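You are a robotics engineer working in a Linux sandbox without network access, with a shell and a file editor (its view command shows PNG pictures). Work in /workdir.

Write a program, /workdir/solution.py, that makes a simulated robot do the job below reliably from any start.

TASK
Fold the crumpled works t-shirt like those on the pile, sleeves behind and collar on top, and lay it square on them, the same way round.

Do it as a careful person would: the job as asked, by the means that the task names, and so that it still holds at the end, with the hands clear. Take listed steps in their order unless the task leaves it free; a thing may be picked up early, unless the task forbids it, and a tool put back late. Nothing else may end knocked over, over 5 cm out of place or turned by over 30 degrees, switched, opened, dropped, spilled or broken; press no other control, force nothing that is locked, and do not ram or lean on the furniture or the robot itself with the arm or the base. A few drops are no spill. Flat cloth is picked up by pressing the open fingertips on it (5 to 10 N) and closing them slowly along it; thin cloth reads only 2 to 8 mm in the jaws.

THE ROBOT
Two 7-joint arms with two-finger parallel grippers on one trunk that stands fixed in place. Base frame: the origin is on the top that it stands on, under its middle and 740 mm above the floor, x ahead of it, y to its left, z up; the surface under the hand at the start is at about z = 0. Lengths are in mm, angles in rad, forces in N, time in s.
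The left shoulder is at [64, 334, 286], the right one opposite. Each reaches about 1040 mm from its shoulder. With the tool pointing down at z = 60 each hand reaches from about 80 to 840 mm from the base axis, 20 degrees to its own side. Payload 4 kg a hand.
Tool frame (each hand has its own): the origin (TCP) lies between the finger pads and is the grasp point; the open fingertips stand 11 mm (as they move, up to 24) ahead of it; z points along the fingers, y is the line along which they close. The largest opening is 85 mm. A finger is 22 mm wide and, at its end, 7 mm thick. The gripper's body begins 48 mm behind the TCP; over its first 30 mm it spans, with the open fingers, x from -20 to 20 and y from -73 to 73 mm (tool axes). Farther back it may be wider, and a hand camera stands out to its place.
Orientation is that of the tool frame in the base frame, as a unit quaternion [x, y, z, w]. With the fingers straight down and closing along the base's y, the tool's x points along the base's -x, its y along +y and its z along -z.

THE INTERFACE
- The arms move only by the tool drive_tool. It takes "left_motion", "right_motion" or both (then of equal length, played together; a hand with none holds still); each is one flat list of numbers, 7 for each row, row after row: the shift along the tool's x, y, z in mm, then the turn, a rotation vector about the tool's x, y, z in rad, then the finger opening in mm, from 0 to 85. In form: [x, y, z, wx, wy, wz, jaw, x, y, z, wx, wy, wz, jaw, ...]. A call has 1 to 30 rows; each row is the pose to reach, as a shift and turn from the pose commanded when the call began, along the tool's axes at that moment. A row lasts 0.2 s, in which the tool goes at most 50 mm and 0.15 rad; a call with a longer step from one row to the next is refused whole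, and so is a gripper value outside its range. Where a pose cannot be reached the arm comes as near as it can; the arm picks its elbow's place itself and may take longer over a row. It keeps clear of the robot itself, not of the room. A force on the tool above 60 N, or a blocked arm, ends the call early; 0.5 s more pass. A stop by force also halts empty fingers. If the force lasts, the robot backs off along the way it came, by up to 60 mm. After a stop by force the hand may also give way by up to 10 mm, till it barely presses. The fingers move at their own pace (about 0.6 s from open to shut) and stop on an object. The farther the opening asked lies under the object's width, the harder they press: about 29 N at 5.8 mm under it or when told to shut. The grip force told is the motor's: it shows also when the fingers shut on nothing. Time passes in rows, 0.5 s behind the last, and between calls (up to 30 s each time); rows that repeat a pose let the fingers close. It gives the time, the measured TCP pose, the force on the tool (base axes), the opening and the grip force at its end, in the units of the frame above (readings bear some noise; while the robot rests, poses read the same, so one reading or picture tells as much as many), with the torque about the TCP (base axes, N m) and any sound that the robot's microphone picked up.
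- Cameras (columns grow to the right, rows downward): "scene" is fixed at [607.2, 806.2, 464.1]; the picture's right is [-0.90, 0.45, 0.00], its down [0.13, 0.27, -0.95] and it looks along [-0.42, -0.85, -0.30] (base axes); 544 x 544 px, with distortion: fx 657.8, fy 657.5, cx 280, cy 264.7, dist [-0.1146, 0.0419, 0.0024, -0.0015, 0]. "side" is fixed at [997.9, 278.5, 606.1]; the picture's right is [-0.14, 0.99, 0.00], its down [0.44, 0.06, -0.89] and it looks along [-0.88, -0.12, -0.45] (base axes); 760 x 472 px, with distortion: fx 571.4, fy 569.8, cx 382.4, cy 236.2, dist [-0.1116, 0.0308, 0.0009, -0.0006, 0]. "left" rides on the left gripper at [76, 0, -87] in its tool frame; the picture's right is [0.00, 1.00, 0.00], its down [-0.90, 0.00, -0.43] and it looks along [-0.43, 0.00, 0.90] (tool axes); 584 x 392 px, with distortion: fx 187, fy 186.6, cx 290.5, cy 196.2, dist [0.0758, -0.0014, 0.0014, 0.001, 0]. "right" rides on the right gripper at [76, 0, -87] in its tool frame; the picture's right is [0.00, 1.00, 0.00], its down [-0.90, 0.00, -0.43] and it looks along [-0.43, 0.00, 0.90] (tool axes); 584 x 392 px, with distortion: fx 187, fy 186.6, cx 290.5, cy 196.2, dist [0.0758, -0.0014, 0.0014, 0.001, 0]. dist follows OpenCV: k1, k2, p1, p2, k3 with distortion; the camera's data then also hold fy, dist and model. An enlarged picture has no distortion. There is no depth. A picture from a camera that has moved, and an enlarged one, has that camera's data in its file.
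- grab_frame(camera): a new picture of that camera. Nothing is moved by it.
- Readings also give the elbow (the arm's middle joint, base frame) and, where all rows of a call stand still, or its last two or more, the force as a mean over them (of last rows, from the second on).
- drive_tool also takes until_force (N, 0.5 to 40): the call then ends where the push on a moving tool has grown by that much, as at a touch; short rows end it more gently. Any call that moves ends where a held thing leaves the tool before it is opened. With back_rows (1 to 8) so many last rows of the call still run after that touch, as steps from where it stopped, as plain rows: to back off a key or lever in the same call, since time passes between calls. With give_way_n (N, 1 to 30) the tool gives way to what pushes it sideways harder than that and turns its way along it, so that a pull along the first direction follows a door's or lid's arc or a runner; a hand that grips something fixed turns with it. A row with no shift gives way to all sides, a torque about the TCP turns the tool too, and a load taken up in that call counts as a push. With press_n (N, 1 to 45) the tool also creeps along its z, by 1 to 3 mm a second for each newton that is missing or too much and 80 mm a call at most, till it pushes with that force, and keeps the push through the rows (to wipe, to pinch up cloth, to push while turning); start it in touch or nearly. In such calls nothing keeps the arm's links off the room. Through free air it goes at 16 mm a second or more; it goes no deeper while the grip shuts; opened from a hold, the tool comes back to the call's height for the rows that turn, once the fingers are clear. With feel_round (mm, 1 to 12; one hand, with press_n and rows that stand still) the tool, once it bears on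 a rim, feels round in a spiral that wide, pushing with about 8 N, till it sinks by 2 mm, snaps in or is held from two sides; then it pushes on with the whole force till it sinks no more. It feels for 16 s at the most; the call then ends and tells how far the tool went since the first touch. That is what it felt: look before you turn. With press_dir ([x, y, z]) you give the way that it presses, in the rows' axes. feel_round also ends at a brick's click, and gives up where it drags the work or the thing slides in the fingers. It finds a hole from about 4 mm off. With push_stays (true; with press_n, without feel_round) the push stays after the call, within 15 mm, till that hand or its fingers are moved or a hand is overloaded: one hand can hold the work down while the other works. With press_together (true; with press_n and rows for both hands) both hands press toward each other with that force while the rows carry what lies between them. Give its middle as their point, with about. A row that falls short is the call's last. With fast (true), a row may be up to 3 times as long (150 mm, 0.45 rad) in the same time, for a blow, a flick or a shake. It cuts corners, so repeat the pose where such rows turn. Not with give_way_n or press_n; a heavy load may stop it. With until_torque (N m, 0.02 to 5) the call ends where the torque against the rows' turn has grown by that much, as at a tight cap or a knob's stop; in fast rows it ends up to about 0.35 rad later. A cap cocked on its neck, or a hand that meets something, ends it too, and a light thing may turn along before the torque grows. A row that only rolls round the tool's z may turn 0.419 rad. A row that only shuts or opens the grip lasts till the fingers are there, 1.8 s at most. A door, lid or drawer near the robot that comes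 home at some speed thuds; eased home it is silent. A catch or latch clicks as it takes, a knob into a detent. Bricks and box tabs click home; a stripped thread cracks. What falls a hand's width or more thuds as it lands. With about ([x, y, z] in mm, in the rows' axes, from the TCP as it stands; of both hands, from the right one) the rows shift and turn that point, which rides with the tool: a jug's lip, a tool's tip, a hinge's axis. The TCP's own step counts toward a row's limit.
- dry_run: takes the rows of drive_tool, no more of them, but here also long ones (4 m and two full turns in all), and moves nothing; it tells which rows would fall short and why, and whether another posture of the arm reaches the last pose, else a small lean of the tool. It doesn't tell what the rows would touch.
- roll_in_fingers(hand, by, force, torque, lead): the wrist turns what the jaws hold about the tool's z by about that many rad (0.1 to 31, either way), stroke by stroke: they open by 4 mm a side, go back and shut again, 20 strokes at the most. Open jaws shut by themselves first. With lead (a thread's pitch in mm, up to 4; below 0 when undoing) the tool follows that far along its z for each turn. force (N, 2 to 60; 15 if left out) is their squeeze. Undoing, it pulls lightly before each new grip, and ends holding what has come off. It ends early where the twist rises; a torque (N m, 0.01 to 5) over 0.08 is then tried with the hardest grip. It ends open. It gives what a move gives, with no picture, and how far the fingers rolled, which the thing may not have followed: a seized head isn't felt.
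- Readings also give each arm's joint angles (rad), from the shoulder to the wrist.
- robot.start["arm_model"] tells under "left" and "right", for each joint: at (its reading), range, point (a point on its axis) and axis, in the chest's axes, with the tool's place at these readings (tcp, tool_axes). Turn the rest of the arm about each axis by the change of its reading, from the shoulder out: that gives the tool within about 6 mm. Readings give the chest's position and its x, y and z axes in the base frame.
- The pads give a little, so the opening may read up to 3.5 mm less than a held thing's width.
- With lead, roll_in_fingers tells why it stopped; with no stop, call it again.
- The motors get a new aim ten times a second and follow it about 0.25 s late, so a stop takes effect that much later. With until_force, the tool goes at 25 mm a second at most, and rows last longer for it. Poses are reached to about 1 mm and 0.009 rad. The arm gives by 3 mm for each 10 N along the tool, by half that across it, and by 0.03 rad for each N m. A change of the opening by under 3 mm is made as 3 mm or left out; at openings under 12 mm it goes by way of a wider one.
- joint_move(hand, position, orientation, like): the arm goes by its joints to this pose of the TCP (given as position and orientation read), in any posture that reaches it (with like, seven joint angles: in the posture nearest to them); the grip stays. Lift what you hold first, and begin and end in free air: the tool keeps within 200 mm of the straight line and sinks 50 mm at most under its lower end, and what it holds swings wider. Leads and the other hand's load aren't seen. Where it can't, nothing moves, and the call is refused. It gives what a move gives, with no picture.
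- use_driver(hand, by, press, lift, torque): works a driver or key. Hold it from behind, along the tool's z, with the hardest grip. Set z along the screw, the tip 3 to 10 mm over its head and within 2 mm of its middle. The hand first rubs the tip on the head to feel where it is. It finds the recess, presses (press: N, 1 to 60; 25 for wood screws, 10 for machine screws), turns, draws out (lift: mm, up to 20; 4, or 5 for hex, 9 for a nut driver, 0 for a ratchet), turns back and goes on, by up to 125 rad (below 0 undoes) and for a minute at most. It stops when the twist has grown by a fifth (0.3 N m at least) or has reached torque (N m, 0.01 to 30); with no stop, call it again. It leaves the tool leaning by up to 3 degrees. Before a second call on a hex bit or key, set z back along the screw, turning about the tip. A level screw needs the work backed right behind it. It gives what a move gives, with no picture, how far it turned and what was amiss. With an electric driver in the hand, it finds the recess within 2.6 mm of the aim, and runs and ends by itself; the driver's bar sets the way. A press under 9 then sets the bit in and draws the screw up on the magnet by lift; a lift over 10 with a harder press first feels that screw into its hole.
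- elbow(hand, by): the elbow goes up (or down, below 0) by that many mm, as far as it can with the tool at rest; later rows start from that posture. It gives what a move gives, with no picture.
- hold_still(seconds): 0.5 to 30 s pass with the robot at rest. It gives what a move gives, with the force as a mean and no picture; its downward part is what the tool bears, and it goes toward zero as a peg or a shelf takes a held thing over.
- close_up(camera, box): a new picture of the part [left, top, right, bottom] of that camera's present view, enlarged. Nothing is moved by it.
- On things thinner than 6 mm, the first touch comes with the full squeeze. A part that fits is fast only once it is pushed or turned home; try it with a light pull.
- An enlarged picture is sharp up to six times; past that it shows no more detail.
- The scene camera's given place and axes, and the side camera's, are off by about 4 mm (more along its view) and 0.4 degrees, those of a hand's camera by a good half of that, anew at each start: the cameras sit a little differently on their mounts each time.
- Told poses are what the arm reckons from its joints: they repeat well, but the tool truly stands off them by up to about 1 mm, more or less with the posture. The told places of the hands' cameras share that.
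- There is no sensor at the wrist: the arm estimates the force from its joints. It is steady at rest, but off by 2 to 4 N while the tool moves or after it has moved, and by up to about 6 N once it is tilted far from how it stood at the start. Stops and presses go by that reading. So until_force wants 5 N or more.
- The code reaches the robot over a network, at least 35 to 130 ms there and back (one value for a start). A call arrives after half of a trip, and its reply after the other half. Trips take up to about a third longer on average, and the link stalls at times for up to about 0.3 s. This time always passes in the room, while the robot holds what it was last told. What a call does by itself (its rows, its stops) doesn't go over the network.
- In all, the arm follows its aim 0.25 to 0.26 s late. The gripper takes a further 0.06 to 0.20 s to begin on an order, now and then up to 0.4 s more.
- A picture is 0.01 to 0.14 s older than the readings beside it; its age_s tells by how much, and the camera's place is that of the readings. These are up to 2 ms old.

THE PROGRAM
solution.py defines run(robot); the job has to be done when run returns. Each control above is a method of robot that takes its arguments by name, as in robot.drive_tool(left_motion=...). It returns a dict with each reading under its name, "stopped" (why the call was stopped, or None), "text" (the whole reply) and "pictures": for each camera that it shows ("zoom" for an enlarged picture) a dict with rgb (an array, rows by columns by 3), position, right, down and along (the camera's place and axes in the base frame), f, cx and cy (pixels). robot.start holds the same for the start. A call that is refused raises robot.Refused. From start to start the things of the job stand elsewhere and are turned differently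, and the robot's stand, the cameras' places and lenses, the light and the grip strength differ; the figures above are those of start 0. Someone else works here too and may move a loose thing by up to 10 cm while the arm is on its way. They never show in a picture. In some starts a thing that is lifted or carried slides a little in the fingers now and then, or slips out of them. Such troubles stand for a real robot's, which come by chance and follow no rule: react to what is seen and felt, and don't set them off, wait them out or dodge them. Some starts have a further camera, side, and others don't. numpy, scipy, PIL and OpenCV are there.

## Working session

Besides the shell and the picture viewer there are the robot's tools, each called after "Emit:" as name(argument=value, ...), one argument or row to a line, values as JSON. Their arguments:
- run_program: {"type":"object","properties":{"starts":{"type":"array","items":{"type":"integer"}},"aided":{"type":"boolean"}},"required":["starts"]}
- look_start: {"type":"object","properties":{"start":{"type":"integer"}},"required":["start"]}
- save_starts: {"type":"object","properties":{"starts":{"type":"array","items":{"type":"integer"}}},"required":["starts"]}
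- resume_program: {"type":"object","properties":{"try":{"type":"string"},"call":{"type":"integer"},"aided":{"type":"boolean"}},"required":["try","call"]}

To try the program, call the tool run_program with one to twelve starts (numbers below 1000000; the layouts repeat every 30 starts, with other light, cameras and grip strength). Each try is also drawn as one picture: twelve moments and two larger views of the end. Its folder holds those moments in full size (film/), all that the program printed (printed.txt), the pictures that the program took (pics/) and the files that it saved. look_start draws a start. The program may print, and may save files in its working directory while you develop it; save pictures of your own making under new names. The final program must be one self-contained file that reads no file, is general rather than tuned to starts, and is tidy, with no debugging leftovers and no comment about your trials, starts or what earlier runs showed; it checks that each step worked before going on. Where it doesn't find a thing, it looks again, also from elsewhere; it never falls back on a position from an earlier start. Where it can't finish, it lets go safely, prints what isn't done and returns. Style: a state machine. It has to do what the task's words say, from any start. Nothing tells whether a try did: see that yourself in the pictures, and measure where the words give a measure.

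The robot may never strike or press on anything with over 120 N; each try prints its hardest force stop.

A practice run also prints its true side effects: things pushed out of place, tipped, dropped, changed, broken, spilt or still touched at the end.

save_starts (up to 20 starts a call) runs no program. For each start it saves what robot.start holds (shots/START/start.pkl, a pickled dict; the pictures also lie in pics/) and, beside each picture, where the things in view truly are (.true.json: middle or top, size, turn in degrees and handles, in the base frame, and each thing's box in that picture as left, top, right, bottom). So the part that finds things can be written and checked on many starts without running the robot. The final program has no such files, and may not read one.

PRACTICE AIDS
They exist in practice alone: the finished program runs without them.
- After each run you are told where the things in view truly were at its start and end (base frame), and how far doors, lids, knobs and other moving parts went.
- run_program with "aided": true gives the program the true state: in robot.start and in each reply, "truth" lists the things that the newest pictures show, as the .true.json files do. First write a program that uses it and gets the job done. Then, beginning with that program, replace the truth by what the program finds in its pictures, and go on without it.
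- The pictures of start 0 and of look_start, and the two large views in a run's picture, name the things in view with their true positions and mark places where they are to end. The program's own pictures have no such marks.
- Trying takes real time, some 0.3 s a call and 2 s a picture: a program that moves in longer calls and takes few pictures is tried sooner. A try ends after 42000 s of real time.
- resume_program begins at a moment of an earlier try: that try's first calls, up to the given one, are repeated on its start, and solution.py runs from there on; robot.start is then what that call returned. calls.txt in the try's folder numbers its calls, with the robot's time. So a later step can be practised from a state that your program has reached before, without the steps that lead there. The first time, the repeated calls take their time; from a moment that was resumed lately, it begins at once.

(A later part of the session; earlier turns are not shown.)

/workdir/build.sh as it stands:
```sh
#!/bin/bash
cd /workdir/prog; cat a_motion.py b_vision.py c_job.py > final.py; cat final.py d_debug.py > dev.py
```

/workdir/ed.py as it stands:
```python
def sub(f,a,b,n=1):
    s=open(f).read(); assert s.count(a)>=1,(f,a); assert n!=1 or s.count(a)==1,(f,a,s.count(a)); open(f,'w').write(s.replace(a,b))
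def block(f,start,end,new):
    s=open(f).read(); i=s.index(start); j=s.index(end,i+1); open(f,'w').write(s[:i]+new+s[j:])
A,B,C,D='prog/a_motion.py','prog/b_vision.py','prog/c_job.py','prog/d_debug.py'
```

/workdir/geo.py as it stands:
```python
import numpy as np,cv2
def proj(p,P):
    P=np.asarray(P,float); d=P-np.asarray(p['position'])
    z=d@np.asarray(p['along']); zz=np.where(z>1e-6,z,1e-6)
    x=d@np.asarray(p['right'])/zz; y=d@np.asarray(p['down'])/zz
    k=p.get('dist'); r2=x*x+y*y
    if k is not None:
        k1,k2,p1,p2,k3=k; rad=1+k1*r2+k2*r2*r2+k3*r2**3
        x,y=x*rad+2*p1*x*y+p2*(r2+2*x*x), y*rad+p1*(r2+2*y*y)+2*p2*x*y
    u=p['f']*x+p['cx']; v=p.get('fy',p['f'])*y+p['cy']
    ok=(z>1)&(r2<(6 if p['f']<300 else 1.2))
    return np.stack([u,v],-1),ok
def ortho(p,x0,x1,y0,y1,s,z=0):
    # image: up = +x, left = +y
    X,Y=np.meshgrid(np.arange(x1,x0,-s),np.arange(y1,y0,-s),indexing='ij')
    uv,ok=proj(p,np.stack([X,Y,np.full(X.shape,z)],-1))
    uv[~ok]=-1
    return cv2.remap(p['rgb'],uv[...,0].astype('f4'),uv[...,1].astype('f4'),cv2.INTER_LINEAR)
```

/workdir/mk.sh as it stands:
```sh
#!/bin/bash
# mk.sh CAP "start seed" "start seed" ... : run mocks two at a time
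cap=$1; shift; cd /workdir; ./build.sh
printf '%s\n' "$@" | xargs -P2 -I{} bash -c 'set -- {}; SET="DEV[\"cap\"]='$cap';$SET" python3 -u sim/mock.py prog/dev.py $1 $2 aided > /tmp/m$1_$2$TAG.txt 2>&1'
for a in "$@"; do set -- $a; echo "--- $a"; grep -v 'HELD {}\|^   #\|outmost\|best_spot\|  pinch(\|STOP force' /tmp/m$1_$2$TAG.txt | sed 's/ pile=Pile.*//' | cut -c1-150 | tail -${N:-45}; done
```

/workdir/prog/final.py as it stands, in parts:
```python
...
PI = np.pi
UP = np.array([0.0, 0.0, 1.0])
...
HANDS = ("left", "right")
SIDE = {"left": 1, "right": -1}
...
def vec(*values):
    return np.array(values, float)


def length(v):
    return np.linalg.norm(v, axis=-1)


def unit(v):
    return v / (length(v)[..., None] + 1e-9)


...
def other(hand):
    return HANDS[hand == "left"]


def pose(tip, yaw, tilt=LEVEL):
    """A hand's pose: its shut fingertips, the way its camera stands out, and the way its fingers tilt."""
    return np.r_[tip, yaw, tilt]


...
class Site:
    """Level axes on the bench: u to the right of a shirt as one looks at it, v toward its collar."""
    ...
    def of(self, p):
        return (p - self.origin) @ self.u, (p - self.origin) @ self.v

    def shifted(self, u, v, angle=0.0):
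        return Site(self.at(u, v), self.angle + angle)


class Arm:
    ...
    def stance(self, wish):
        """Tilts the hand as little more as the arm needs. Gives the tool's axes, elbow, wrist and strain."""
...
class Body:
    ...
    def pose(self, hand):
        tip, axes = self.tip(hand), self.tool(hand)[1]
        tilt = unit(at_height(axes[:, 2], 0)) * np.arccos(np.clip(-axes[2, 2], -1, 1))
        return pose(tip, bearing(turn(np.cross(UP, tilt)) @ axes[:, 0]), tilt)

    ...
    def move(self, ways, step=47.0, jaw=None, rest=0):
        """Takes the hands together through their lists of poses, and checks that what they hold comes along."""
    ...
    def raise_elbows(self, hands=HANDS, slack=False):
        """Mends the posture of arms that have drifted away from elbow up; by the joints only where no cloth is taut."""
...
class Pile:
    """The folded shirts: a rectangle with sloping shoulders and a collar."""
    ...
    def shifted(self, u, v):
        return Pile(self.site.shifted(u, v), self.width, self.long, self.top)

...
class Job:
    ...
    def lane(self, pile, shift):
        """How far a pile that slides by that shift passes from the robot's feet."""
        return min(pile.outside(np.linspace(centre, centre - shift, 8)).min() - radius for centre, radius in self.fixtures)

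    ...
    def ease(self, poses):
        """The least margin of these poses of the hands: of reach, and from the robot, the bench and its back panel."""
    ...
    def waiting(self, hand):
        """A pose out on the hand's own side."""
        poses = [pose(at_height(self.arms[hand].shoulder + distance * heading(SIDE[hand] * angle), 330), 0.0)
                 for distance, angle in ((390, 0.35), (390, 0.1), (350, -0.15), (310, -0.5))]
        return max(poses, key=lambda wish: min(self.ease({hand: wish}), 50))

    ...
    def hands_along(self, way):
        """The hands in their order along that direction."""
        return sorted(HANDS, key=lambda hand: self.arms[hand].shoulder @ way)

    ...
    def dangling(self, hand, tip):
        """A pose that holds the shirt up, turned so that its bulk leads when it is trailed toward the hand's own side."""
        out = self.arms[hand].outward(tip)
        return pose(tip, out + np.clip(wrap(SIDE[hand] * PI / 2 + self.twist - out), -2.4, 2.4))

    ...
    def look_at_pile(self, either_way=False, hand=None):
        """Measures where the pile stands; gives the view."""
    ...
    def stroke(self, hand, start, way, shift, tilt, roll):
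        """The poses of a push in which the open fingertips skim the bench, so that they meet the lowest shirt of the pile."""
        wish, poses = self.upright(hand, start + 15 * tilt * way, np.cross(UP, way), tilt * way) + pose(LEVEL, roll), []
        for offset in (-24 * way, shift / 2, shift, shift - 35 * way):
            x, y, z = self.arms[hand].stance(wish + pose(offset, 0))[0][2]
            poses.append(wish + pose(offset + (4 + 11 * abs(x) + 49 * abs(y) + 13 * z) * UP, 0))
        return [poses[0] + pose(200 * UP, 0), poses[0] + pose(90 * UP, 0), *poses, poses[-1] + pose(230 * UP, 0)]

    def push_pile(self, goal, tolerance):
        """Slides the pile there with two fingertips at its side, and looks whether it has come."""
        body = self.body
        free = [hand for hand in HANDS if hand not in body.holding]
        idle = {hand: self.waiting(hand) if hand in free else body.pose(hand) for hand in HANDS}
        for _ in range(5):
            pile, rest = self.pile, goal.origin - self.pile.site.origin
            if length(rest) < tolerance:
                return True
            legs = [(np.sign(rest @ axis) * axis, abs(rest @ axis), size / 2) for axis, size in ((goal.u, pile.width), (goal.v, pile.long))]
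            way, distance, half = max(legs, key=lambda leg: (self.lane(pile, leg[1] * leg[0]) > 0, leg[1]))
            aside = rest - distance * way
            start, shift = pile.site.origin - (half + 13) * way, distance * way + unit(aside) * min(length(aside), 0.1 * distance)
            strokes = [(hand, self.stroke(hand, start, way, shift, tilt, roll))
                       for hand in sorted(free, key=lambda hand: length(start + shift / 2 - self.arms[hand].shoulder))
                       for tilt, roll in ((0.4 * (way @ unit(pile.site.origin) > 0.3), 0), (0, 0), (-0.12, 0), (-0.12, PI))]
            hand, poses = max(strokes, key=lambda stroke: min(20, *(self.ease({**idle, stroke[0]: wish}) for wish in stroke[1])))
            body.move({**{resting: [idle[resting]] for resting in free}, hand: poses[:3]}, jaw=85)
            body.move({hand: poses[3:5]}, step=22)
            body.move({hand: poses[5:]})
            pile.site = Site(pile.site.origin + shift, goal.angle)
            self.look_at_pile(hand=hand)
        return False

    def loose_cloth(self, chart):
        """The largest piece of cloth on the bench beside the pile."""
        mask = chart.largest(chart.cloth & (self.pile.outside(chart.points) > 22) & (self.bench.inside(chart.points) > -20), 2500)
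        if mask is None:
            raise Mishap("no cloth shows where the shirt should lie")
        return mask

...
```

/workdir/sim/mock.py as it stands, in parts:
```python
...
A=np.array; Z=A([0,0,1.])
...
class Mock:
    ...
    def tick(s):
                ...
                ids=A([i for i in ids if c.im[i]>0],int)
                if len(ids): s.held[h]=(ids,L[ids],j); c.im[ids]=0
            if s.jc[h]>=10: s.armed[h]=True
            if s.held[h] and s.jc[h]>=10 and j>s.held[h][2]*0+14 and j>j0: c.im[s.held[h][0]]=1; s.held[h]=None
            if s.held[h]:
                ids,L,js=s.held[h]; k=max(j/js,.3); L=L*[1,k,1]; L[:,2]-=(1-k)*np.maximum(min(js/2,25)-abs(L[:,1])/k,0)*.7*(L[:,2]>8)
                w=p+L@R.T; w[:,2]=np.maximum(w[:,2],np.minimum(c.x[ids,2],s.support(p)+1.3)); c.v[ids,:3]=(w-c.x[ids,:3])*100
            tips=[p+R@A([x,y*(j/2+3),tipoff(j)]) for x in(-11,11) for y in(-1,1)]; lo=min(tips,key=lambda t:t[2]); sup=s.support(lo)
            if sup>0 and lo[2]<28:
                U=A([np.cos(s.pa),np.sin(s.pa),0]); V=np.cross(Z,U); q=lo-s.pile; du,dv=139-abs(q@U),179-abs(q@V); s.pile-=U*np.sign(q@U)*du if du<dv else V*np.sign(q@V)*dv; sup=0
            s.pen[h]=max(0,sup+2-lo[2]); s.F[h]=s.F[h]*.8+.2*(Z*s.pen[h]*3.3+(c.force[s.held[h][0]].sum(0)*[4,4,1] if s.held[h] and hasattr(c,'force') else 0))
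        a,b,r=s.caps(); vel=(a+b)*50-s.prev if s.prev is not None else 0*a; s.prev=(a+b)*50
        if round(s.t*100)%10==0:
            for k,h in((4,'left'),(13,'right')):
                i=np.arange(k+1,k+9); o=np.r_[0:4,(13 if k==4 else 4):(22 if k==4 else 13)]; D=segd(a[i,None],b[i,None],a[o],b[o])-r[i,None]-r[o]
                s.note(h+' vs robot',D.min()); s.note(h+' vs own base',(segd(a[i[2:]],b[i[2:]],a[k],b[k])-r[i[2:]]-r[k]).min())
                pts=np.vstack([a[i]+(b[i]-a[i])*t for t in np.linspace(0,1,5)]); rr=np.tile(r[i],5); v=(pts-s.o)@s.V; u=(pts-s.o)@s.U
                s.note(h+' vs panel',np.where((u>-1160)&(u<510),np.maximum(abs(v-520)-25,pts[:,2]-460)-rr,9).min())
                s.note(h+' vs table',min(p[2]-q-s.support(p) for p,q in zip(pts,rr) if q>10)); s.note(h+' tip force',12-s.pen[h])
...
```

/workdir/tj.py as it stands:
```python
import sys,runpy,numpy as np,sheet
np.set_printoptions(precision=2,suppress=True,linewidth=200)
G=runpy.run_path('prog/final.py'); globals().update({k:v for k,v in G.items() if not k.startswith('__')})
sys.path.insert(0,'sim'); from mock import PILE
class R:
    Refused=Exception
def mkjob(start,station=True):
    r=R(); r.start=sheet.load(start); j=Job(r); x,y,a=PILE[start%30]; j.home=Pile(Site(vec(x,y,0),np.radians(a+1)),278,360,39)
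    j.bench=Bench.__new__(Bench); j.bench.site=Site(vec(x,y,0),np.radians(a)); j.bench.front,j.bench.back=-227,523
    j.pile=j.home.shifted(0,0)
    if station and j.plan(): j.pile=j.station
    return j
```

```bash
cd /workdir && python3 - <<'EOF'
from ed import *
sub('sim/mock.py',"""            if sup>0 and lo[2]<28:
                U=A([np.cos(s.pa),np.sin(s.pa),0]); V=np.cross(Z,U); q=lo-s.pile; du,dv=139-abs(q@U),179-abs(q@V); s.pile-=U*np.sign(q@U)*du if du<dv else V*np.sign(q@V)*dv; sup=0
""","""            if lo[2]<28:
              for tp in tips:
                U=A([np.cos(s.pa),np.sin(s.pa),0]); V=np.cross(Z,U); q=tp-s.pile; du,dv=139-abs(q@U),179-abs(q@V)
                if min(du,dv)>0: s.pile-=U*np.sign(q@U)*du if du<dv else V*np.sign(q@V)*dv; sup=0
""")
block(C,"        for _ in range(5):\n            pile, rest = self.pile","    def loose_cloth(",'''        lag = 0.0
        for _ in range(5):
            pile, rest = self.pile, goal.origin - self.pile.site.origin
            if length(rest) < tolerance:
                return True
            legs = [(np.sign(rest @ axis) * axis, abs(rest @ axis), size / 2) for axis, size in ((goal.u, pile.width), (goal.v, pile.long))]
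            way, distance, half = max(legs, key=lambda leg: (self.lane(pile, leg[1] * leg[0]) > 0, leg[1]))
            aside = rest - distance * way
            start, shift = pile.site.origin - (half + 13) * way, distance * way + unit(aside) * min(length(aside), 0.1 * distance)
            strokes = [(hand, self.stroke(hand, start, way, shift + lag * way, tilt, roll))
                       for hand in sorted(free, key=lambda hand: length(start + shift / 2 - self.arms[hand].shoulder))
                       for tilt, roll in ((0.4 * (way @ unit(pile.site.origin) > 0.3), 0), (0, 0), (-0.12, 0), (-0.12, PI))]
            hand, poses = max(strokes, key=lambda stroke: min(20, *(self.ease({**idle, stroke[0]: wish}) for wish in stroke[1])))
            body.move({**{resting: [idle[resting]] for resting in free}, hand: poses[:1]}, jaw=85)
            body.raise_elbows([hand])
            body.move({hand: poses[1:3]})
            body.move({hand: poses[3:5]}, step=22)
            body.move({hand: poses[5:]})
            body.raise_elbows([hand])
            pile.site = Site(pile.site.origin + shift, goal.angle)
            self.look_at_pile(hand=hand)
            lag = np.clip(lag + (pile.site.origin - self.pile.site.origin) @ way, 0, 20)
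        return length(goal.origin - self.pile.site.origin) < tolerance

''')
sub(C,"return [poses[0] + pose(200 * UP, 0), poses[0] + pose(90 * UP, 0), *poses, poses[-1] + pose(230 * UP, 0)]","return [poses[0] + pose(265 * UP, 0), poses[0] + pose(90 * UP, 0), *poses, poses[-1] + pose(265 * UP, 0)]")
EOF
./build.sh; cat > t6.py <<'EOF'
from tj import *
for s in map(int,sys.argv[1:]):
    j=mkjob(s); self=j; print(s,np.round(j.home.site.of(j.station.site.origin)))
    for name,pile,goal,free in (('out',j.home,j.station.site,[other(j.hands_along(j.home.site.u)[0])]),('back',j.station,j.home.site,HANDS)):
        pile=pile.shifted(0,0); j.pile=pile
        idle={h:self.waiting(h) if h in free else self.dangling(h,vec(450,SIDE[h]*50,850)) for h in HANDS}
        while length(goal.origin-pile.site.origin)>25:
            rest=goal.origin-pile.site.origin
            legs = [(np.sign(rest @ axis) * axis, abs(rest @ axis), size / 2) for axis, size in ((goal.u, pile.width), (goal.v, pile.long))]
            way, distance, half = max(legs, key=lambda leg: (self.lane(pile, leg[1] * leg[0]) > 0, leg[1]))
            aside = rest - distance * way
            start, shift = pile.site.origin - (half + 13) * way, distance * way + unit(aside) * min(length(aside), 0.1 * distance)
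            strokes = [(hand, self.stroke(hand, start, way, shift, tilt, roll),tilt,roll)
                       for hand in sorted(free, key=lambda hand: length(start + shift / 2 - self.arms[hand].shoulder))
                       for tilt, roll in ((0.4 * (way @ unit(pile.site.origin) > 0.3), 0), (0, 0), (-0.12, 0), (-0.12, PI))]
            hand,poses,tilt,roll = max(strokes, key=lambda stroke: min(20, *(self.ease({**idle, stroke[0]: wish}) for wish in stroke[1])))
            lean=[round(float(np.degrees(np.arcsin(j.arms[hand].stance(w)[0][:,2]@way)))) for w in poses]
            print('  ',name,np.round(j.home.site.of(j.home.site.origin+shift)),hand,tilt,round(roll,1),[round(self.ease({**idle,hand:w})) for w in poses],'lean',lean,'lane %.0f'%self.lane(pile,shift))
            pile=Pile(Site(pile.site.origin+shift,goal.angle),278,360,39)
EOF
python3 t6.py 1 4 0 2 10 14 16
```

```text
1 [-225.   -0.]
   out [-225.   -0.] left 0.0 0 [100, 100, 59, 50, 50, 50, 100] lean [-23, -13, -11, 0, 0, 0, 0] lane 181
   back [225.   0.] left 0.4 0 [100, 100, 49, 49, 49, 49, 100] lean [23, 23, 23, 23, 23, 23, 23] lane 181
4 [-225.   -0.]
   out [-225.   -0.] left 0.0 0 [100, 100, 59, 50, 50, 50, 100] lean [-23, -13, -11, 0, 0, 0, 0] lane 181
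   back [225.   0.] left 0.4 0 [100, 100, 49, 49, 49, 49, 100] lean [23, 23, 23, 23, 23, 23, 23] lane 181
0 [-125.   -0.]
   out [-125.   -0.] left 0.0 0 [100, 100, 50, 50, 50, 50, 100] lean [-9, 0, 0, 0, 0, 0, 0] lane 179
   back [125.   0.] left 0.4 0 [100, 100, 49, 49, 49, 49, 100] lean [23, 23, 23, 23, 23, 23, 23] lane 179
2 [-75.  -0.]
   out [-75.  -0.] left 0.0 0 [100, 100, 50, 50, 50, 50, 100] lean [-2, 0, 0, 0, 0, 0, 0] lane 179
   back [75.  0.] left 0.4 0 [100, 100, 49, 49, 49, 49, 100] lean [23, 23, 23, 23, 23, 23, 23] lane 179
10 [-200.  250.]
   out [-25. 250.] right 0.0 0 [100, 100, 50, 61, 56, 60, 100] lean [0, 0, 0, 0, -2, -2, 0] lane 47
   out [-175.   -0.] right 0.0 0 [100, 100, 50, 50, 50, 50, 100] lean [0, 0, 0, 0, 0, 0, 0] lane 83
   back [200. -20.] right 0.4 0 [94, 94, 49, 49, 49, 49, 94] lean [23, 23, 23, 23, 23, 23, 23] lane 73
   back [   0. -230.] right -0.12 3.1 [16, 16, 16, 51, 51, 51, 94] lean [-7, -7, -7, -7, -7, -7, -7] lane 58
14 [-375.  250.]
   out [-25. 250.] right 0.0 0 [100, 100, 50, 50, 50, 50, 100] lean [0, 0, 0, 0, 0, 0, 0] lane 102
   out [-350.   -0.] right 0.0 0 [100, 100, 50, 50, 50, 50, 100] lean [0, 0, 0, 0, 0, 0, 0] lane 132
   back [375. -37.] right 0.4 0 [100, 100, 49, 49, 49, 49, 100] lean [23, 23, 23, 23, 23, 23, 23] lane 110
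   back [  -0. -213.] right -0.12 3.1 [33, 33, 33, 51, 51, 51, 100] lean [-7, -7, -7, -7, -7, -7, -7] lane 109
16 [ 25. 170.]
   out [ 17. 170.] right 0.0 0 [100, 100, 50, 50, 50, 50, 100] lean [0, 0, 0, 0, 0, 0, 0] lane 164
   back [ -17. -170.] right -0.12 3.1 [29, 29, 29, 29, 29, 29, 29] lean [-7, -7, -7, -7, -7, -7, -7] lane 172
```

```bash
cd /workdir && SET="Job.REFOLD_UNTIL=0" N=50 ./mk.sh 260 "16 0" "14 0" 2>&1 | grep -v "refit\|  find(" | cut -c1-150
```

```text
--- 16 0
== survey t=0.0 span=None drop=None at=None holding=[] pile=None
  plan() -> True
== pick_up t=30.9 span=None drop=None at=None holding=[]
  pinch_tip(left, [ 217.71 -369.14    0.  ], [ 0.3  -0.95  0.  ]) -> None
== place_pile t=44.1 span=None drop=None at=None holding=['left']
  HELD {'left': [[-337, -174]]}
  push_pile(Site([ 562.01 -354.91],316.0), 24) -> True
== take_lowest t=75.5 span=None drop=None at=None holding=['left']
  HELD {'left': [[-337, -174]]}
  hanging_length(left) -> 744.9
  pinch_tip(right, [ 330. -230.    0.], [ 0.03 -1.   -0.  ]) -> None
== examine t=101.1 span=None drop=None at=None holding=['left', 'right']
  HELD {'left': [[-337, -174]], 'right': [[182, -635]]}
  stretch(810.0) -> 776.7
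  ORACLE near [[573. 788. 704.  29.] [365.  27. 514. 786.]] drop [248. -21. 457. -28.] vision take_sleeve truth take_sleeve span=762 drop=445.0 at=-11
== take_sleeve t=111.4 span=761.7 drop=445.0 at=-115.0 holding=['left', 'right']
  HELD {'left': [[-337, -174]], 'right': [[182, -635]]}
  pinch_tip(right, [ 344.88 -297.5     0.  ], [ 0.95 -0.32  0.  ]) -> None
== examine t=128.1 span=761.7 drop=445.0 at=-115.0 holding=['left', 'right']
  HELD {'left': [[-337, -174]], 'right': [[339, -162]]}
  stretch(810.0) -> 709.0
  ORACLE near [[501. 746. 721.  27.] [783. 534.  24. 733.]] drop [491. 511.  19. -10.] vision spread truth spread span=694 drop=485.0 at=-115.0
== spread t=138.3 span=694.0 drop=485.0 at=-115.0 holding=['left', 'right']
  HELD {'left': [[-337, -174]], 'right': [[339, -162]]}
== fold_across t=149.8 span=694.0 drop=485.0 at=-115.0 holding=[]
  find_seams((View, View), Site([ 439.06 -483.76],316.0)) -> ([ 508.62 -100.62    0.  ], [ 803.99 -364.82    0.  ])
  stretch(455.0) -> 455.1
== fold_sides t=168.4 span=694.0 drop=485.0 at=-115.0 holding=[]
  find_side_fold(View, Site([ 325.12 -400.21],316.0)) -> (-116.1, -4.0)
== inspect t=198.9 span=694.0 drop=485.0 at=-115.0 holding=[]
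  creases(<7449>) -> 0.069
  flaws(View) -> (the shirt lies askew on the pile)
== return_pile t=204.9 span=694.0 drop=485.0 at=-115.0 holding=[]
Set back: the pile does not show where it was
== finish t=245.1 span=694.0 drop=485.0 at=-115.0 holding=[]
Not done: the shirt lies askew on the pile
bench -223.0 521.0 home Pile([ 425.97 -459.88],316.0,288x369,39) station Pile([ 562.01 -354.91],316.0,288x369,39) (0, -171) (-140, -190) ('right', 'le
end t=247 real=494
--- 14 0
== survey t=0.0 span=None drop=None at=None holding=[] pile=None
  plan() -> True
== pick_up t=35.4 span=None drop=None at=None holding=[]
Set back: no cloth shows where the shirt should lie
== recover t=41.6 span=None drop=None at=None holding=[]
== pick_up t=45.5 span=None drop=None at=None holding=[]
  pinch_tip(left, [ 130.57 -389.43    0.  ], [ 0.02 -1.    0.  ]) -> None
== place_pile t=58.1 span=None drop=None at=None holding=['left']
  HELD {'left': [[-337, -178]]}
!! t=59.2 left vs robot -0
!! t=59.2 right vs robot -0
  push_pile(Site([ 420.52 -246.99],271.1), 24) -> True
== take_lowest t=98.4 span=None drop=None at=None holding=['left']
  HELD {'left': [[-337, -178]]}
  hanging_length(left) -> 729.9
  pinch_tip(right, [460. 130.   0.], [ 0.13 -0.99 -0.  ]) -> None
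== examine t=121.2 span=None drop=None at=None holding=['left', 'right']
  HELD {'left': [[-337, -178]], 'right': [[346, -163]]}
  stretch(810.0) -> 725.3
  ORACLE near [[495. 706. 730.  23.] [790. 520.  16. 704.]] drop [484. 480.  17.  -8.] vision spread truth spread span=710 drop=495.0 at=None
== spread t=131.8 span=710.3 drop=495.0 at=None holding=['left', 'right']
  HELD {'left': [[-337, -178]], 'right': [[346, -163]]}
== fold_across t=147.0 span=710.3 drop=495.0 at=None holding=[]
  find_seams((View, View), Site([ 153.28 -252.98],271.1)) -> ([427.54 -49.83   0.  ], [ 418.63 -430.06    0.  ])
  stretch(455.0) -> 454.7
== fold_sides t=177.2 span=710.3 drop=495.0 at=None holding=[]
  find_side_fold(View, Site([ 170.67 -112.63],271.1)) -> (-138.9, -18.0)
== inspect t=203.2 span=710.3 drop=495.0 at=None holding=[]
  creases(<7450>) -> 0.043
  flaws(View) -> (the shirt lies askew on the pile, the shirt sticks out over the pile)
== return_pile t=211.3 span=710.3 drop=495.0 at=None holding=[]
!! t=233.6 right vs panel -6
!! t=233.8 right vs panel -18
Set back: the pile does not show where it was
== finish t=260.6 span=710.3 drop=495.0 at=None holding=[]
Not done: the shirt lies askew on the pile; the shirt sticks out over the pile
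bench -229.0 521.0 home Pile([ 177.56 -626.59],271.1,288x368,39) station Pile([ 420.52 -246.99],271.1,288x368,39) (0, -260) (-140, -240) ('right', 'le
end t=263 real=437
```

```bash
cd /workdir && grep -v 'HELD\|outmost' /tmp/m14_0.txt | sed -n '/== pick_up/,/== place_pile/p' | cut -c1-200 | head -30; grep -v 'HELD\|outmost\|best_spot' /tmp/m14_0.txt | sed -n '/== inspect/,$p' | cut -c1-200 | head -50
```

```text
== pick_up t=35.4 span=None drop=None at=None holding=[] pile=Pile([ 177.56 -626.59],271.1,288x368,39)
  best_spot(<lambda>) -> ([230.   0.   0.], [1. 0. 0.])
   #21 drive 11  t=38.2 real=39 | l [206, 0, 440] w85.0 F[-1, 1, 0] q[0.5, 0.2, -0.9, 1.2, 0.2, 1.8, -1.3] | r [427, -463, 331] w85.0 F[0, 0, 0] q[-0.4, 0.2, -0.0, 1.5, 0.0, 1.5, 0.4]
   #22 pic left [[-1.0, -173.0, 1.0], [176.0, -213.0, 1.0], [303.0, -16.0, 1.0], [103.0, -387.0, 2.0]] [298.0, -76.0, 47.0] 0 102.86937713623047 [177.0, -626.0, 29.0] -89
   #23 pic right [[-1.0, -173.0, 1.0], [176.0, -213.0, 1.0], [303.0, -16.0, 1.0], [103.0, -387.0, 2.0]] [298.0, -76.0, 47.0] 0 102.86937713623047 [177.0, -626.0, 29.0] -89
   #24 pic scene [[-1.0, -173.0, 1.0], [176.0, -213.0, 1.0], [303.0, -16.0, 1.0], [103.0, -387.0, 2.0]] [298.0, -76.0, 47.0] 0 102.86937713623047 [177.0, -626.0, 29.0] -89
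   #25 pic side [[-1.0, -173.0, 1.0], [176.0, -213.0, 1.0], [303.0, -16.0, 1.0], [103.0, -387.0, 2.0]] [298.0, -76.0, 47.0] 0 102.86937713623047 [177.0, -626.0, 29.0] -89
   #26 drive 11  t=41.6 real=41 | l [219, -490, 270] w85.0 F[1, -1, -1] q[1.0, 1.1, -1.0, 0.6, 0.6, 1.1, -0.8]
   #27 pic left [[-1.0, -173.0, 1.0], [176.0, -213.0, 1.0], [303.0, -16.0, 1.0], [103.0, -387.0, 2.0]] [298.0, -76.0, 47.0] 0 102.86937713623047 [177.0, -626.0, 29.0] -89
Set back: no cloth shows where the shirt should lie
== recover t=41.6 span=None drop=None at=None holding=[] pile=Pile([ 177.56 -626.59],271.1,288x368,39)
   #28 drive 1  t=43.0 real=41 | l [219, -491, 270] w50.0 F[0, 0, -1] q[1.0, 1.1, -1.0, 0.6, 0.6, 1.1, -0.8] | r [427, -463, 330] w50.0 F[1, -1, 0] q[-0.4, 0.2, -0.0, 1.5, 0.0, 1.5, 0.4]
   #29 drive 1  t=43.8 real=41 | l [219, -491, 270] w50.0 F[0, 1, 0] q[1.0, 1.1, -1.0, 0.6, 0.6, 1.1, -0.8] | r [427, -463, 330] w50.0 F[0, 0, 0] q[-0.4, 0.2, -0.0, 1.5, 0.0, 1.5, 0.4]
   #30 joint 0 {'hand': 'left'} t=45.5 real=41 | l [219, -491, 269] w50.0 F[0, 0, 2] q[1.2, 1.0, -0.0, 0.6, -0.5, 1.1, -0.5]
== pick_up t=45.5 span=None drop=None at=None holding=[] pile=Pile([ 177.56 -626.59],271.1,288x368,39)
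  best_spot(<lambda>) -> ([230.   0.   0.], [1. 0. 0.])
   #31 drive 11  t=48.8 real=42 | l [206, -1, 440] w85.0 F[0, -1, 0] q[1.4, 0.1, 0.3, 1.2, -0.0, 1.8, -1.1] | r [427, -464, 330] w85.0 F[1, 0, -1] q[-0.4, 0.2, -0.0, 1.5, 0.0, 1.5, 0.4]
   #32 pic left [[-1.0, -173.0, 1.0], [176.0, -213.0, 1.0], [303.0, -16.0, 1.0], [103.0, -387.0, 2.0]] [298.0, -76.0, 47.0] 0 102.86937713623047 [177.0, -626.0, 29.0] -89
   #33 pic right [[-1.0, -173.0, 1.0], [176.0, -213.0, 1.0], [303.0, -16.0, 1.0], [103.0, -387.0, 2.0]] [298.0, -76.0, 47.0] 0 102.86937713623047 [177.0, -626.0, 29.0] -89
   #34 pic scene [[-1.0, -173.0, 1.0], [176.0, -213.0, 1.0], [303.0, -16.0, 1.0], [103.0, -387.0, 2.0]] [298.0, -76.0, 47.0] 0 102.86937713623047 [177.0, -626.0, 29.0] -89
   #35 pic side [[-1.0, -173.0, 1.0], [176.0, -213.0, 1.0], [303.0, -16.0, 1.0], [103.0, -387.0, 2.0]] [298.0, -76.0, 47.0] 0 102.86937713623047 [177.0, -626.0, 29.0] -89
   #36 drive 10  t=51.9 real=43 | l [211, -420, 270] w85.0 F[2, 0, 1] q[1.3, 0.9, 0.1, 0.6, -0.4, 1.3, -1.0]
   #37 pic left [[-1.0, -173.0, 1.0], [176.0, -213.0, 1.0], [303.0, -16.0, 1.0], [103.0, -387.0, 2.0]] [298.0, -76.0, 47.0] 0 102.86937713623047 [177.0, -626.0, 29.0] -89
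   #38 drive 8  t=54.2 real=46 | l [134, -376, 10] w45.0 F[-1, -1, -1] q[1.3, 1.4, 0.0, 0.4, -0.4, 1.5, -0.6]
   #39 drive 6 {'press_n': 7} t=56.0 real=51 | l [133, -376, 8] w45.0 F[0, 0, 4] q[1.3, 1.4, 0.0, 0.4, -0.4, 1.5, -0.6]
   #40 drive 3 {'press_n': 7} t=58.1 real=57 | l [133, -376, 6] w4.8 F[0, -1, 4] q[1.3, 1.4, 0.0, 0.4, -0.4, 1.5, -0.6]
  pinch({left: [ 134.24 -375.14    0.     -0.67   -0.39    0.31   -0.  ]}, 45) -> True
  pinch_tip(left, [ 130.57 -389.43    0.  ], [ 0.02 -1.    0.  ]) -> None
== place_pile t=58.1 span=None drop=None at=None holding=['left'] pile=Pile([ 177.56 -626.59],271.1,288x368,39)
== inspect t=203.2 span=710.3 drop=495.0 at=None holding=[] pile=Pile([ 413.24 -248.13],271.1,288x368,39)
   #99 drive 17  t=207.3 real=344 | l [367, -151, 440] w85.0 F[0, 0, -1] q[0.8, 0.6, -0.6, 0.6, 0.4, 1.8, 0.4] | r [426, -463, 330] w85.0 F[2, -1, -1] q[-1.1, 0.3, -1.1, 1.5, 0.3, 1.5, 0.0]
   #100 elbow 0 {'hand': 'left', 'by': 24.475494113887294} t=209.5 real=351 | l [367, -151, 441] w85.0 F[0, 0, -1] q[1.0, 0.6, -0.1, 0.6, 0.1, 1.8, 0.5] elbow [193.0, 150.0, 642.0] ideal [180. 141. 64
   #101 joint 0 {'hand': 'right'} t=211.3 real=357 | r [426, -463, 330] w85.0 F[1, 1, 1] q[-0.4, 0.2, -0.0, 1.5, 0.0, 1.5, 0.4]
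   #102 pic left [[505.0, -207.0, 38.0], [514.0, -342.0, 41.0], [397.0, -255.0, 40.0], [395.0, -279.0, 61.0]] [556.0, -291.0, 38.0] 0 96.45973205566406 [413.0, -248.0, 29.0] -89
  find(View, Site([ 413.24 -248.13],271.1), 67.0) -> Site([ 403.18 -290.12],269.9)
  creases(<7450>) -> 0.043
  flaws(View) -> (the shirt lies askew on the pile, the shirt sticks out over the pile)
== return_pile t=211.3 span=710.3 drop=495.0 at=None holding=[] pile=Pile([ 413.24 -248.13],271.1,288x368,39)
   #103 drive 14  t=215.1 real=371 | l [426, 463, 329] w85.0 F[-1, -2, -1] q[0.0, 0.2, 0.5, 1.5, -0.1, 1.5, 0.5] | r [410, -74, 262] w85.0 F[0, 0, 0] q[0.5, 0.6, -0.5, 1.3, 0.5, 1.7, 0.5]
   #104 elbow 0 {'hand': 'right', 'by': 26.44225319496843} t=217.3 real=378 | r [410, -73, 261] w85.0 F[0, 0, 1] q[0.8, 0.5, -0.1, 1.3, 0.3, 1.6, 0.7] elbow [219.0, -183.0, 647.0] ideal [ 204. -170.  
   #105 drive 6  t=219.1 real=384 | r [410, -73, -3] w85.0 F[0, 0, -1] q[0.8, 0.9, -0.1, 1.6, 0.4, 1.0, 0.5]
   #106 drive 19  t=223.5 real=398 | r [380, -471, -5] w85.0 F[0, -1, 0] q[0.2, 0.7, 0.3, 2.3, 0.9, 0.2, 0.7]
   #107 drive 7  t=225.5 real=404 | r [379, -437, 261] w85.0 F[1, 0, -1] q[0.1, 0.1, -0.0, 1.9, 0.4, 1.2, 1.3]
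   #108 drive 23  t=230.7 real=416 | r [382, -596, 420] w85.0 F[0, 0, 0] q[-0.3, 0.3, 0.5, 1.1, -0.1, 1.8, -0.7]
   #109 pic right [[490.0, -236.0, 1.0], [488.0, -391.0, 18.0], [394.0, -381.0, 5.0], [394.0, -312.0, 2.0]] [565.0, -309.0, 5.0] 0 73.30509185791016 [420.0, -615.0, 29.0] -89
  refit(View, False) -> Pile([ 420.02 -606.27],270.8,306x369,39)
!! t=233.6 right vs panel -6
!! t=233.8 right vs panel -18
   #110 drive 12  t=234.2 real=417 | l [426, 464, 330] w85.0 F[0, 0, -1] q[0.0, 0.2, 0.5, 1.5, -0.1, 1.5, 0.5] | r [643, -603, 258] w85.0 F[1, 0, 0] q[-0.2, 0.8, 0.7, 0.8, -0.6, 1.6, -2.4]
   #111 joint 0 {'hand': 'right'} t=235.8 real=417 | r [643, -603, 258] w85.0 F[1, 0, 0] q[-0.5, 0.8, 0.0, 0.8, -0.1, 1.5, -2.7]
   #112 drive 6  t=237.6 real=418 | r [643, -602, -7] w85.0 F[0, 1, 1] q[-0.5, 1.0, -0.0, 1.2, -0.1, 0.8, -2.6]
   #113 drive 13  t=240.8 real=418 | r [361, -623, -8] w85.0 F[-1, 1, 0] q[-0.9, 0.7, -0.1, 2.0, -0.0, 0.3, -2.3]
   #114 drive 7  t=242.8 real=419 | r [396, -623, 257] w85.0 F[0, 1, 0] q[-0.9, 0.3, -0.1, 1.6, -0.1, 1.2, -2.3]
   #115 drive 12  t=245.8 real=419 | r [177, -600, 421] w85.0 F[0, 0, 2] q[-1.2, -0.0, -0.1, 1.5, -0.0, 1.7, -0.4]
   #116 pic right [[490.0, -236.0, 1.0], [488.0, -391.0, 18.0], [394.0, -381.0, 5.0], [394.0, -312.0, 2.0]] [565.0, -309.0, 5.0] 0 73.30509185791016 [169.0, -619.0, 29.0] -89
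  refit(View, False) -> Pile([ 203.8  -586.09],271.1,306x369,39)
   #117 drive 6  t=248.0 real=420 | l [426, 464, 330] w85.0 F[0, -1, 1] q[0.0, 0.2, 0.5, 1.5, -0.1, 1.5, 0.5] | r [200, -403, 280] w85.0 F[0, 1, 0] q[-1.2, -0.6, -0.7, 2.2, -0.0, 1.3, -1.0]
   #118 joint 0 {'hand': 'right'} t=250.2 real=420 | r [200, -403, 280] w85.0 F[1, 0, 0] q[0.2, -0.3, -0.0, 2.2, 0.3, 1.4, -1.8]
   #119 drive 6  t=252.0 real=422 | r [201, -402, 15] w85.0 F[0, 0, -2] q[0.0, 0.6, 0.1, 2.4, 0.2, 0.5, -1.7]
   #120 drive 5  t=253.6 real=428 | r [197, -486, 6] w85.0 F[-2, 0, 0] q[-0.4, 0.6, 0.1, 2.4, 0.3, 0.4, -1.3]
   #121 drive 7  t=255.6 real=434 | r [198, -452, 274] w85.0 F[0, 1, -1] q[-0.1, -0.3, 0.0, 2.2, 0.3, 1.3, -1.6]
   #122 drive 5  t=257.2 real=435 | r [200, -599, 420] w85.0 F[0, 1, -1] q[-0.1, -0.1, 0.9, 1.5, 0.1, 1.7, -0.5]
   #123 pic right [[490.0, -237.0, 2.0], [488.0, -388.0, 16.0], [396.0, -381.0, 5.0], [392.0, -310.0, 2.0]] [567.0, -308.0, 6.0] 0 67.69974517822266 [170.0, -636.0, 29.0] -89
  refit(View, False) -> None
   #124 drive 12  t=260.6 real=436 | r [172, -611, 470] w85.0 F[-1, 0, 0] q[-0.0, -0.1, 1.0, 1.3, 0.1, 1.8, 1.1]
   #125 pic right [[490.0, -237.0, 2.0], [488.0, -388.0, 16.0], [396.0, -381.0, 5.0], [392.0, -310.0, 2.0]] [567.0, -308.0, 6.0] 0 67.69974517822266 [170.0, -636.0, 29.0] -89
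  refit(View, False) -> None
Set back: the pile does not show where it was
== finish t=260.6 span=710.3 drop=495.0 at=None holding=[] pile=Pile([ 200.55 -626.16],271.1,306x369,39)
   #126 drive 1  t=261.7 real=437 | l [426, 464, 330] w85.0 F[0, 0, 0] q[0.0, 0.2, 0.5, 1.5, -0.1, 1.5, 0.5] | r [171, -611, 470] w85.0 F[-1, 0, 0] q[-0.0, -0.1, 1.0, 1.3, 0.1, 1.8, 1.1]
Not done: the shirt lies askew on the pile; the shirt sticks out over the pile
bench -229.0 521.0 home Pile([ 177.56 -626.59],271.1,288x368,39) station Pile([ 420.52 -246.99],271.1,288x368,39) (0, -260) (-140, -240) ('right', 'left')
end t=263 real=437
```

```bash
cd /workdir && grep -v 'HELD\|outmost\|best_spot' /tmp/m16_0.txt | sed -n '/== inspect/,$p' | cut -c1-200 | head -40; ls /tmp/mock | grep -i "^1[46]" | head -50 | tr '\n' ' '; cat mf.sh; cat mt.py | head -20
```

```text
== inspect t=198.9 span=694.0 drop=485.0 at=-115.0 holding=[] pile=Pile([ 557.8  -360.71],316.0,288x368,39)
   #100 drive 16  t=202.7 real=361 | l [432, -192, 440] w85.0 F[-1, 0, -2] q[1.1, 0.6, 0.3, 0.6, -0.2, 1.6, -0.1] | r [426, -463, 330] w85.0 F[0, -1, 0] q[0.1, 0.2, 0.6, 1.5, -0.1, 1.5, 0.5]
   #101 elbow 0 {'hand': 'right', 'by': 16.799393579389857} t=204.9 real=367 | r [426, -464, 330] w85.0 F[0, 0, -1] q[-0.2, 0.2, 0.1, 1.5, -0.0, 1.5, 0.4] elbow [133.0, -354.0, 699.0] ideal [ 132. -35
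   #102 pic left [[599.0, -321.0, 50.0], [748.0, -367.0, 30.0], [534.0, -399.0, 38.0], [508.0, -385.0, 43.0]] [636.0, -259.0, 83.0] 0 116.94815826416016 [558.0, -361.0, 29.0] -44
  find(View, Site([ 557.8  -360.71],316.0), 67.0) -> Site([ 531.15 -393.17],320.6)
  creases(<7449>) -> 0.069
  flaws(View) -> (the shirt lies askew on the pile)
== return_pile t=204.9 span=694.0 drop=485.0 at=-115.0 holding=[] pile=Pile([ 557.8  -360.71],316.0,288x368,39)
   #103 drive 12  t=208.3 real=378 | l [712, -201, 275] w85.0 F[0, 1, 0] q[0.9, 1.0, 0.6, 0.6, -0.4, 1.1, -1.4] | r [426, -464, 330] w85.0 F[0, -1, 0] q[-0.2, 0.2, 0.1, 1.5, -0.0, 1.5, 0.4]
   #104 elbow 0 {'hand': 'left', 'by': 24.62504207448228} t=210.5 real=384 | l [712, -201, 275] w85.0 F[0, 0, 0] q[0.8, 0.9, 0.2, 0.6, -0.0, 1.0, -1.5] elbow [305.0, 93.0, 533.0] ideal [311. 101. 534.
   #105 drive 6  t=212.3 real=389 | l [713, -200, 11] w85.0 F[1, 0, 0] q[0.8, 1.4, 0.2, 0.4, -0.0, 1.0, -1.6]
   #106 drive 9  t=214.7 real=397 | l [571, -323, 8] w85.0 F[-1, 1, 0] q[1.0, 1.4, 0.2, 0.4, -0.0, 1.1, -1.8]
   #107 drive 7  t=216.7 real=402 | l [595, -299, 273] w85.0 F[0, -1, 1] q[1.0, 0.9, 0.2, 0.6, -0.0, 1.1, -1.7]
   #108 drive 12  t=219.7 real=411 | l [338, -278, 420] w85.0 F[0, 0, 0] q[1.1, 0.6, -0.1, 0.6, 0.1, 1.5, -0.4]
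   #109 pic left [[583.0, -312.0, 19.0], [741.0, -381.0, 1.0], [531.0, -406.0, 38.0], [502.0, -383.0, 51.0]] [616.0, -247.0, 31.0] 0 108.4445571899414 [450.0, -472.0, 29.0] -44
  refit(View, False) -> Pile([ 470.19 -452.41],316.5,288x368,39)
   #110 drive 12  t=223.2 real=422 | l [623, -294, 275] w85.0 F[1, -1, 0] q[0.8, 1.0, -0.3, 0.6, 0.3, 1.0, 1.4] | r [426, -464, 330] w85.0 F[0, 0, -1] q[-0.2, 0.2, 0.1, 1.5, -0.0, 1.5, 0.4]
   #111 drive 6  t=225.0 real=428 | l [624, -293, 10] w85.0 F[0, 0, -1] q[0.8, 1.4, -0.3, 0.3, 0.3, 1.1, 1.4]
   #112 drive 5  t=226.6 real=432 | l [566, -348, 10] w85.0 F[0, 0, 0] q[0.9, 1.4, -0.3, 0.4, 0.3, 1.0, 1.3]
   #113 drive 7  t=228.6 real=438 | l [590, -324, 274] w85.0 F[0, 1, 1] q[0.8, 1.0, -0.3, 0.6, 0.3, 1.0, 1.3]
   #114 drive 12  t=231.6 real=447 | l [343, -280, 420] w85.0 F[0, -1, 0] q[1.1, 0.6, -0.1, 0.6, 0.1, 1.5, -0.4]
   #115 pic left [[573.0, -301.0, 24.0], [741.0, -381.0, 2.0], [531.0, -407.0, 38.0], [494.0, -373.0, 44.0]] [627.0, -242.0, 30.0] 0 103.68962097167969 [436.0, -487.0, 29.0] -44
  refit(View, False) -> Pile([ 461.33 -459.26],316.0,288x368,39)
   #116 drive 10  t=234.6 real=456 | l [331, 180, 329] w85.0 F[-1, -1, 0] q[0.6, -0.0, 0.1, 1.7, -0.0, 1.4, -0.5] | r [591, -585, 256] w85.0 F[-1, 1, 0] q[-0.3, 0.7, 0.3, 0.9, -0.2, 1.5, -0.2]
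   #117 drive 6  t=236.4 real=461 | r [592, -585, -8] w85.0 F[1, 0, 1] q[-0.3, 1.0, 0.2, 1.3, -0.3, 0.9, -0.1]
   #118 drive 5  t=238.0 real=466 | r [540, -539, -10] w85.0 F[0, 0, 0] q[-0.3, 0.9, 0.2, 1.6, -0.3, 0.7, -0.1]
   #119 drive 7  t=240.0 real=471 | r [565, -563, 255] w85.0 F[-1, -1, -1] q[-0.3, 0.6, 0.3, 1.1, -0.2, 1.5, -0.2]
   #120 drive 6  t=241.9 real=476 | r [423, -426, 420] w85.0 F[-1, 0, 0] q[-0.0, 0.2, 0.3, 1.3, -0.0, 1.7, -0.5]
   #121 pic right [[560.0, -311.0, 9.0], [741.0, -379.0, 1.0], [531.0, -407.0, 38.0], [465.0, -360.0, 42.0]] [626.0, -240.0, 30.0] 0 103.67768096923828 [408.0, -460.0, 29.0] -44
  refit(View, False) -> None
   #122 drive 12  t=245.1 real=487 | r [404, -452, 470] w85.0 F[0, 0, -1] q[-0.2, 0.1, 0.2, 1.1, -0.0, 1.8, 1.2]
   #123 pic right [[560.0, -312.0, 8.0], [741.0, -379.0, 2.0], [531.0, -407.0, 38.0], [465.0, -359.0, 42.0]] [626.0, -240.0, 30.0] 0 103.5199966430664 [408.0, -460.0, 29.0] -44
  refit(View, False) -> None
Set back: the pile does not show where it was
== finish t=245.1 span=694.0 drop=485.0 at=-115.0 holding=[] pile=Pile([ 441.59 -443.69],316.0,288x368,39)
   #124 drive 1  t=246.3 real=491 | l [330, 181, 330] w85.0 F[1, 0, 0] q[0.6, -0.0, 0.1, 1.7, -0.0, 1.4, -0.5] | r [404, -452, 470] w85.0 F[0, 0, -1] q[-0.2, 0.1, 0.2, 1.1, -0.0, 1.8, 1.2]
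Not done: the shirt lies askew on the pile
bench -223.0 521.0 home Pile([ 425.97 -459.88],316.0,288x369,39) station Pile([ 562.01 -354.91],316.0,288x369,39) (0, -171) (-140, -190) ('right', 'left')
end t=247 real=494
14_0 16_0 #!/bin/bash
# mf.sh CAP "start seed pkl" ... : resume mocks from snapshots
cap=$1; shift; cd /workdir; ./build.sh
printf '%s\n' "$@" | xargs -P2 -I{} bash -c 'set -- {}; FROM=$3 TAG=$4 SET="DEV[\"cap\"]='$cap';$SET" python3 -u sim/mock.py prog/dev.py $1 $2 aided > /tmp/m$1_$2$4.txt 2>&1'
for a in "$@"; do set -- $a; echo "--- $a"; grep -v '^   #\|outmost\|  pinch(\|STOP force' /tmp/m$1_$2$4.txt | sed 's/ pile=Pile.*//' | cut -c1-150 | tail -${N:-45}; done
# top views of mock film at given times: python3 mt.py DIR t1 t2 ...  (appends a row per DIR)
import sys,pickle,cv2
sys.path.insert(0,'sim'); import mock,numpy as np
rows=[]
for spec in sys.argv[1:]:
    d,ts=spec.split(':'); m=mock.Mock.__new__(mock.Mock); m.__dict__.update(pickle.load(open(f'/tmp/mock/{d}/m.pkl','rb'))); row=[]
    for t in ts.split(','):
        side=t.endswith('s'); t=float(t.rstrip('s')); x=list(min(m.film,key=lambda x:abs(x[5]-t))); x[1]=x[1][:4]; x[2]=x[2][:4]; x[3]=x[3][:4]
        if side: al=m.V*.97-mock.Z*.243; p=dict(position=x[4]+mock.Z*200-al*1500,along=al,right=m.U,down=np.cross(al,m.U),f=720,cx=180,cy=180)
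        else: p=dict(position=x[4]+mock.Z*3000-m.U*50+m.V*50,along=-mock.Z,right=m.U,down=-m.V,f=1300,cx=180,cy=180)
        row.append(cv2.putText(m.draw(p,360,360,x),f'{d} {x[5]:.0f}',(3,14),0,.5,(255,0,0)))
    rows.append(np.hstack(row))
W=max(r.shape[1] for r in rows); cv2.imwrite('/workdir/v/a.png',np.vstack([np.pad(r,((0,0),(0,W-r.shape[1]),(0,0))) for r in rows])[...,::-1])
```

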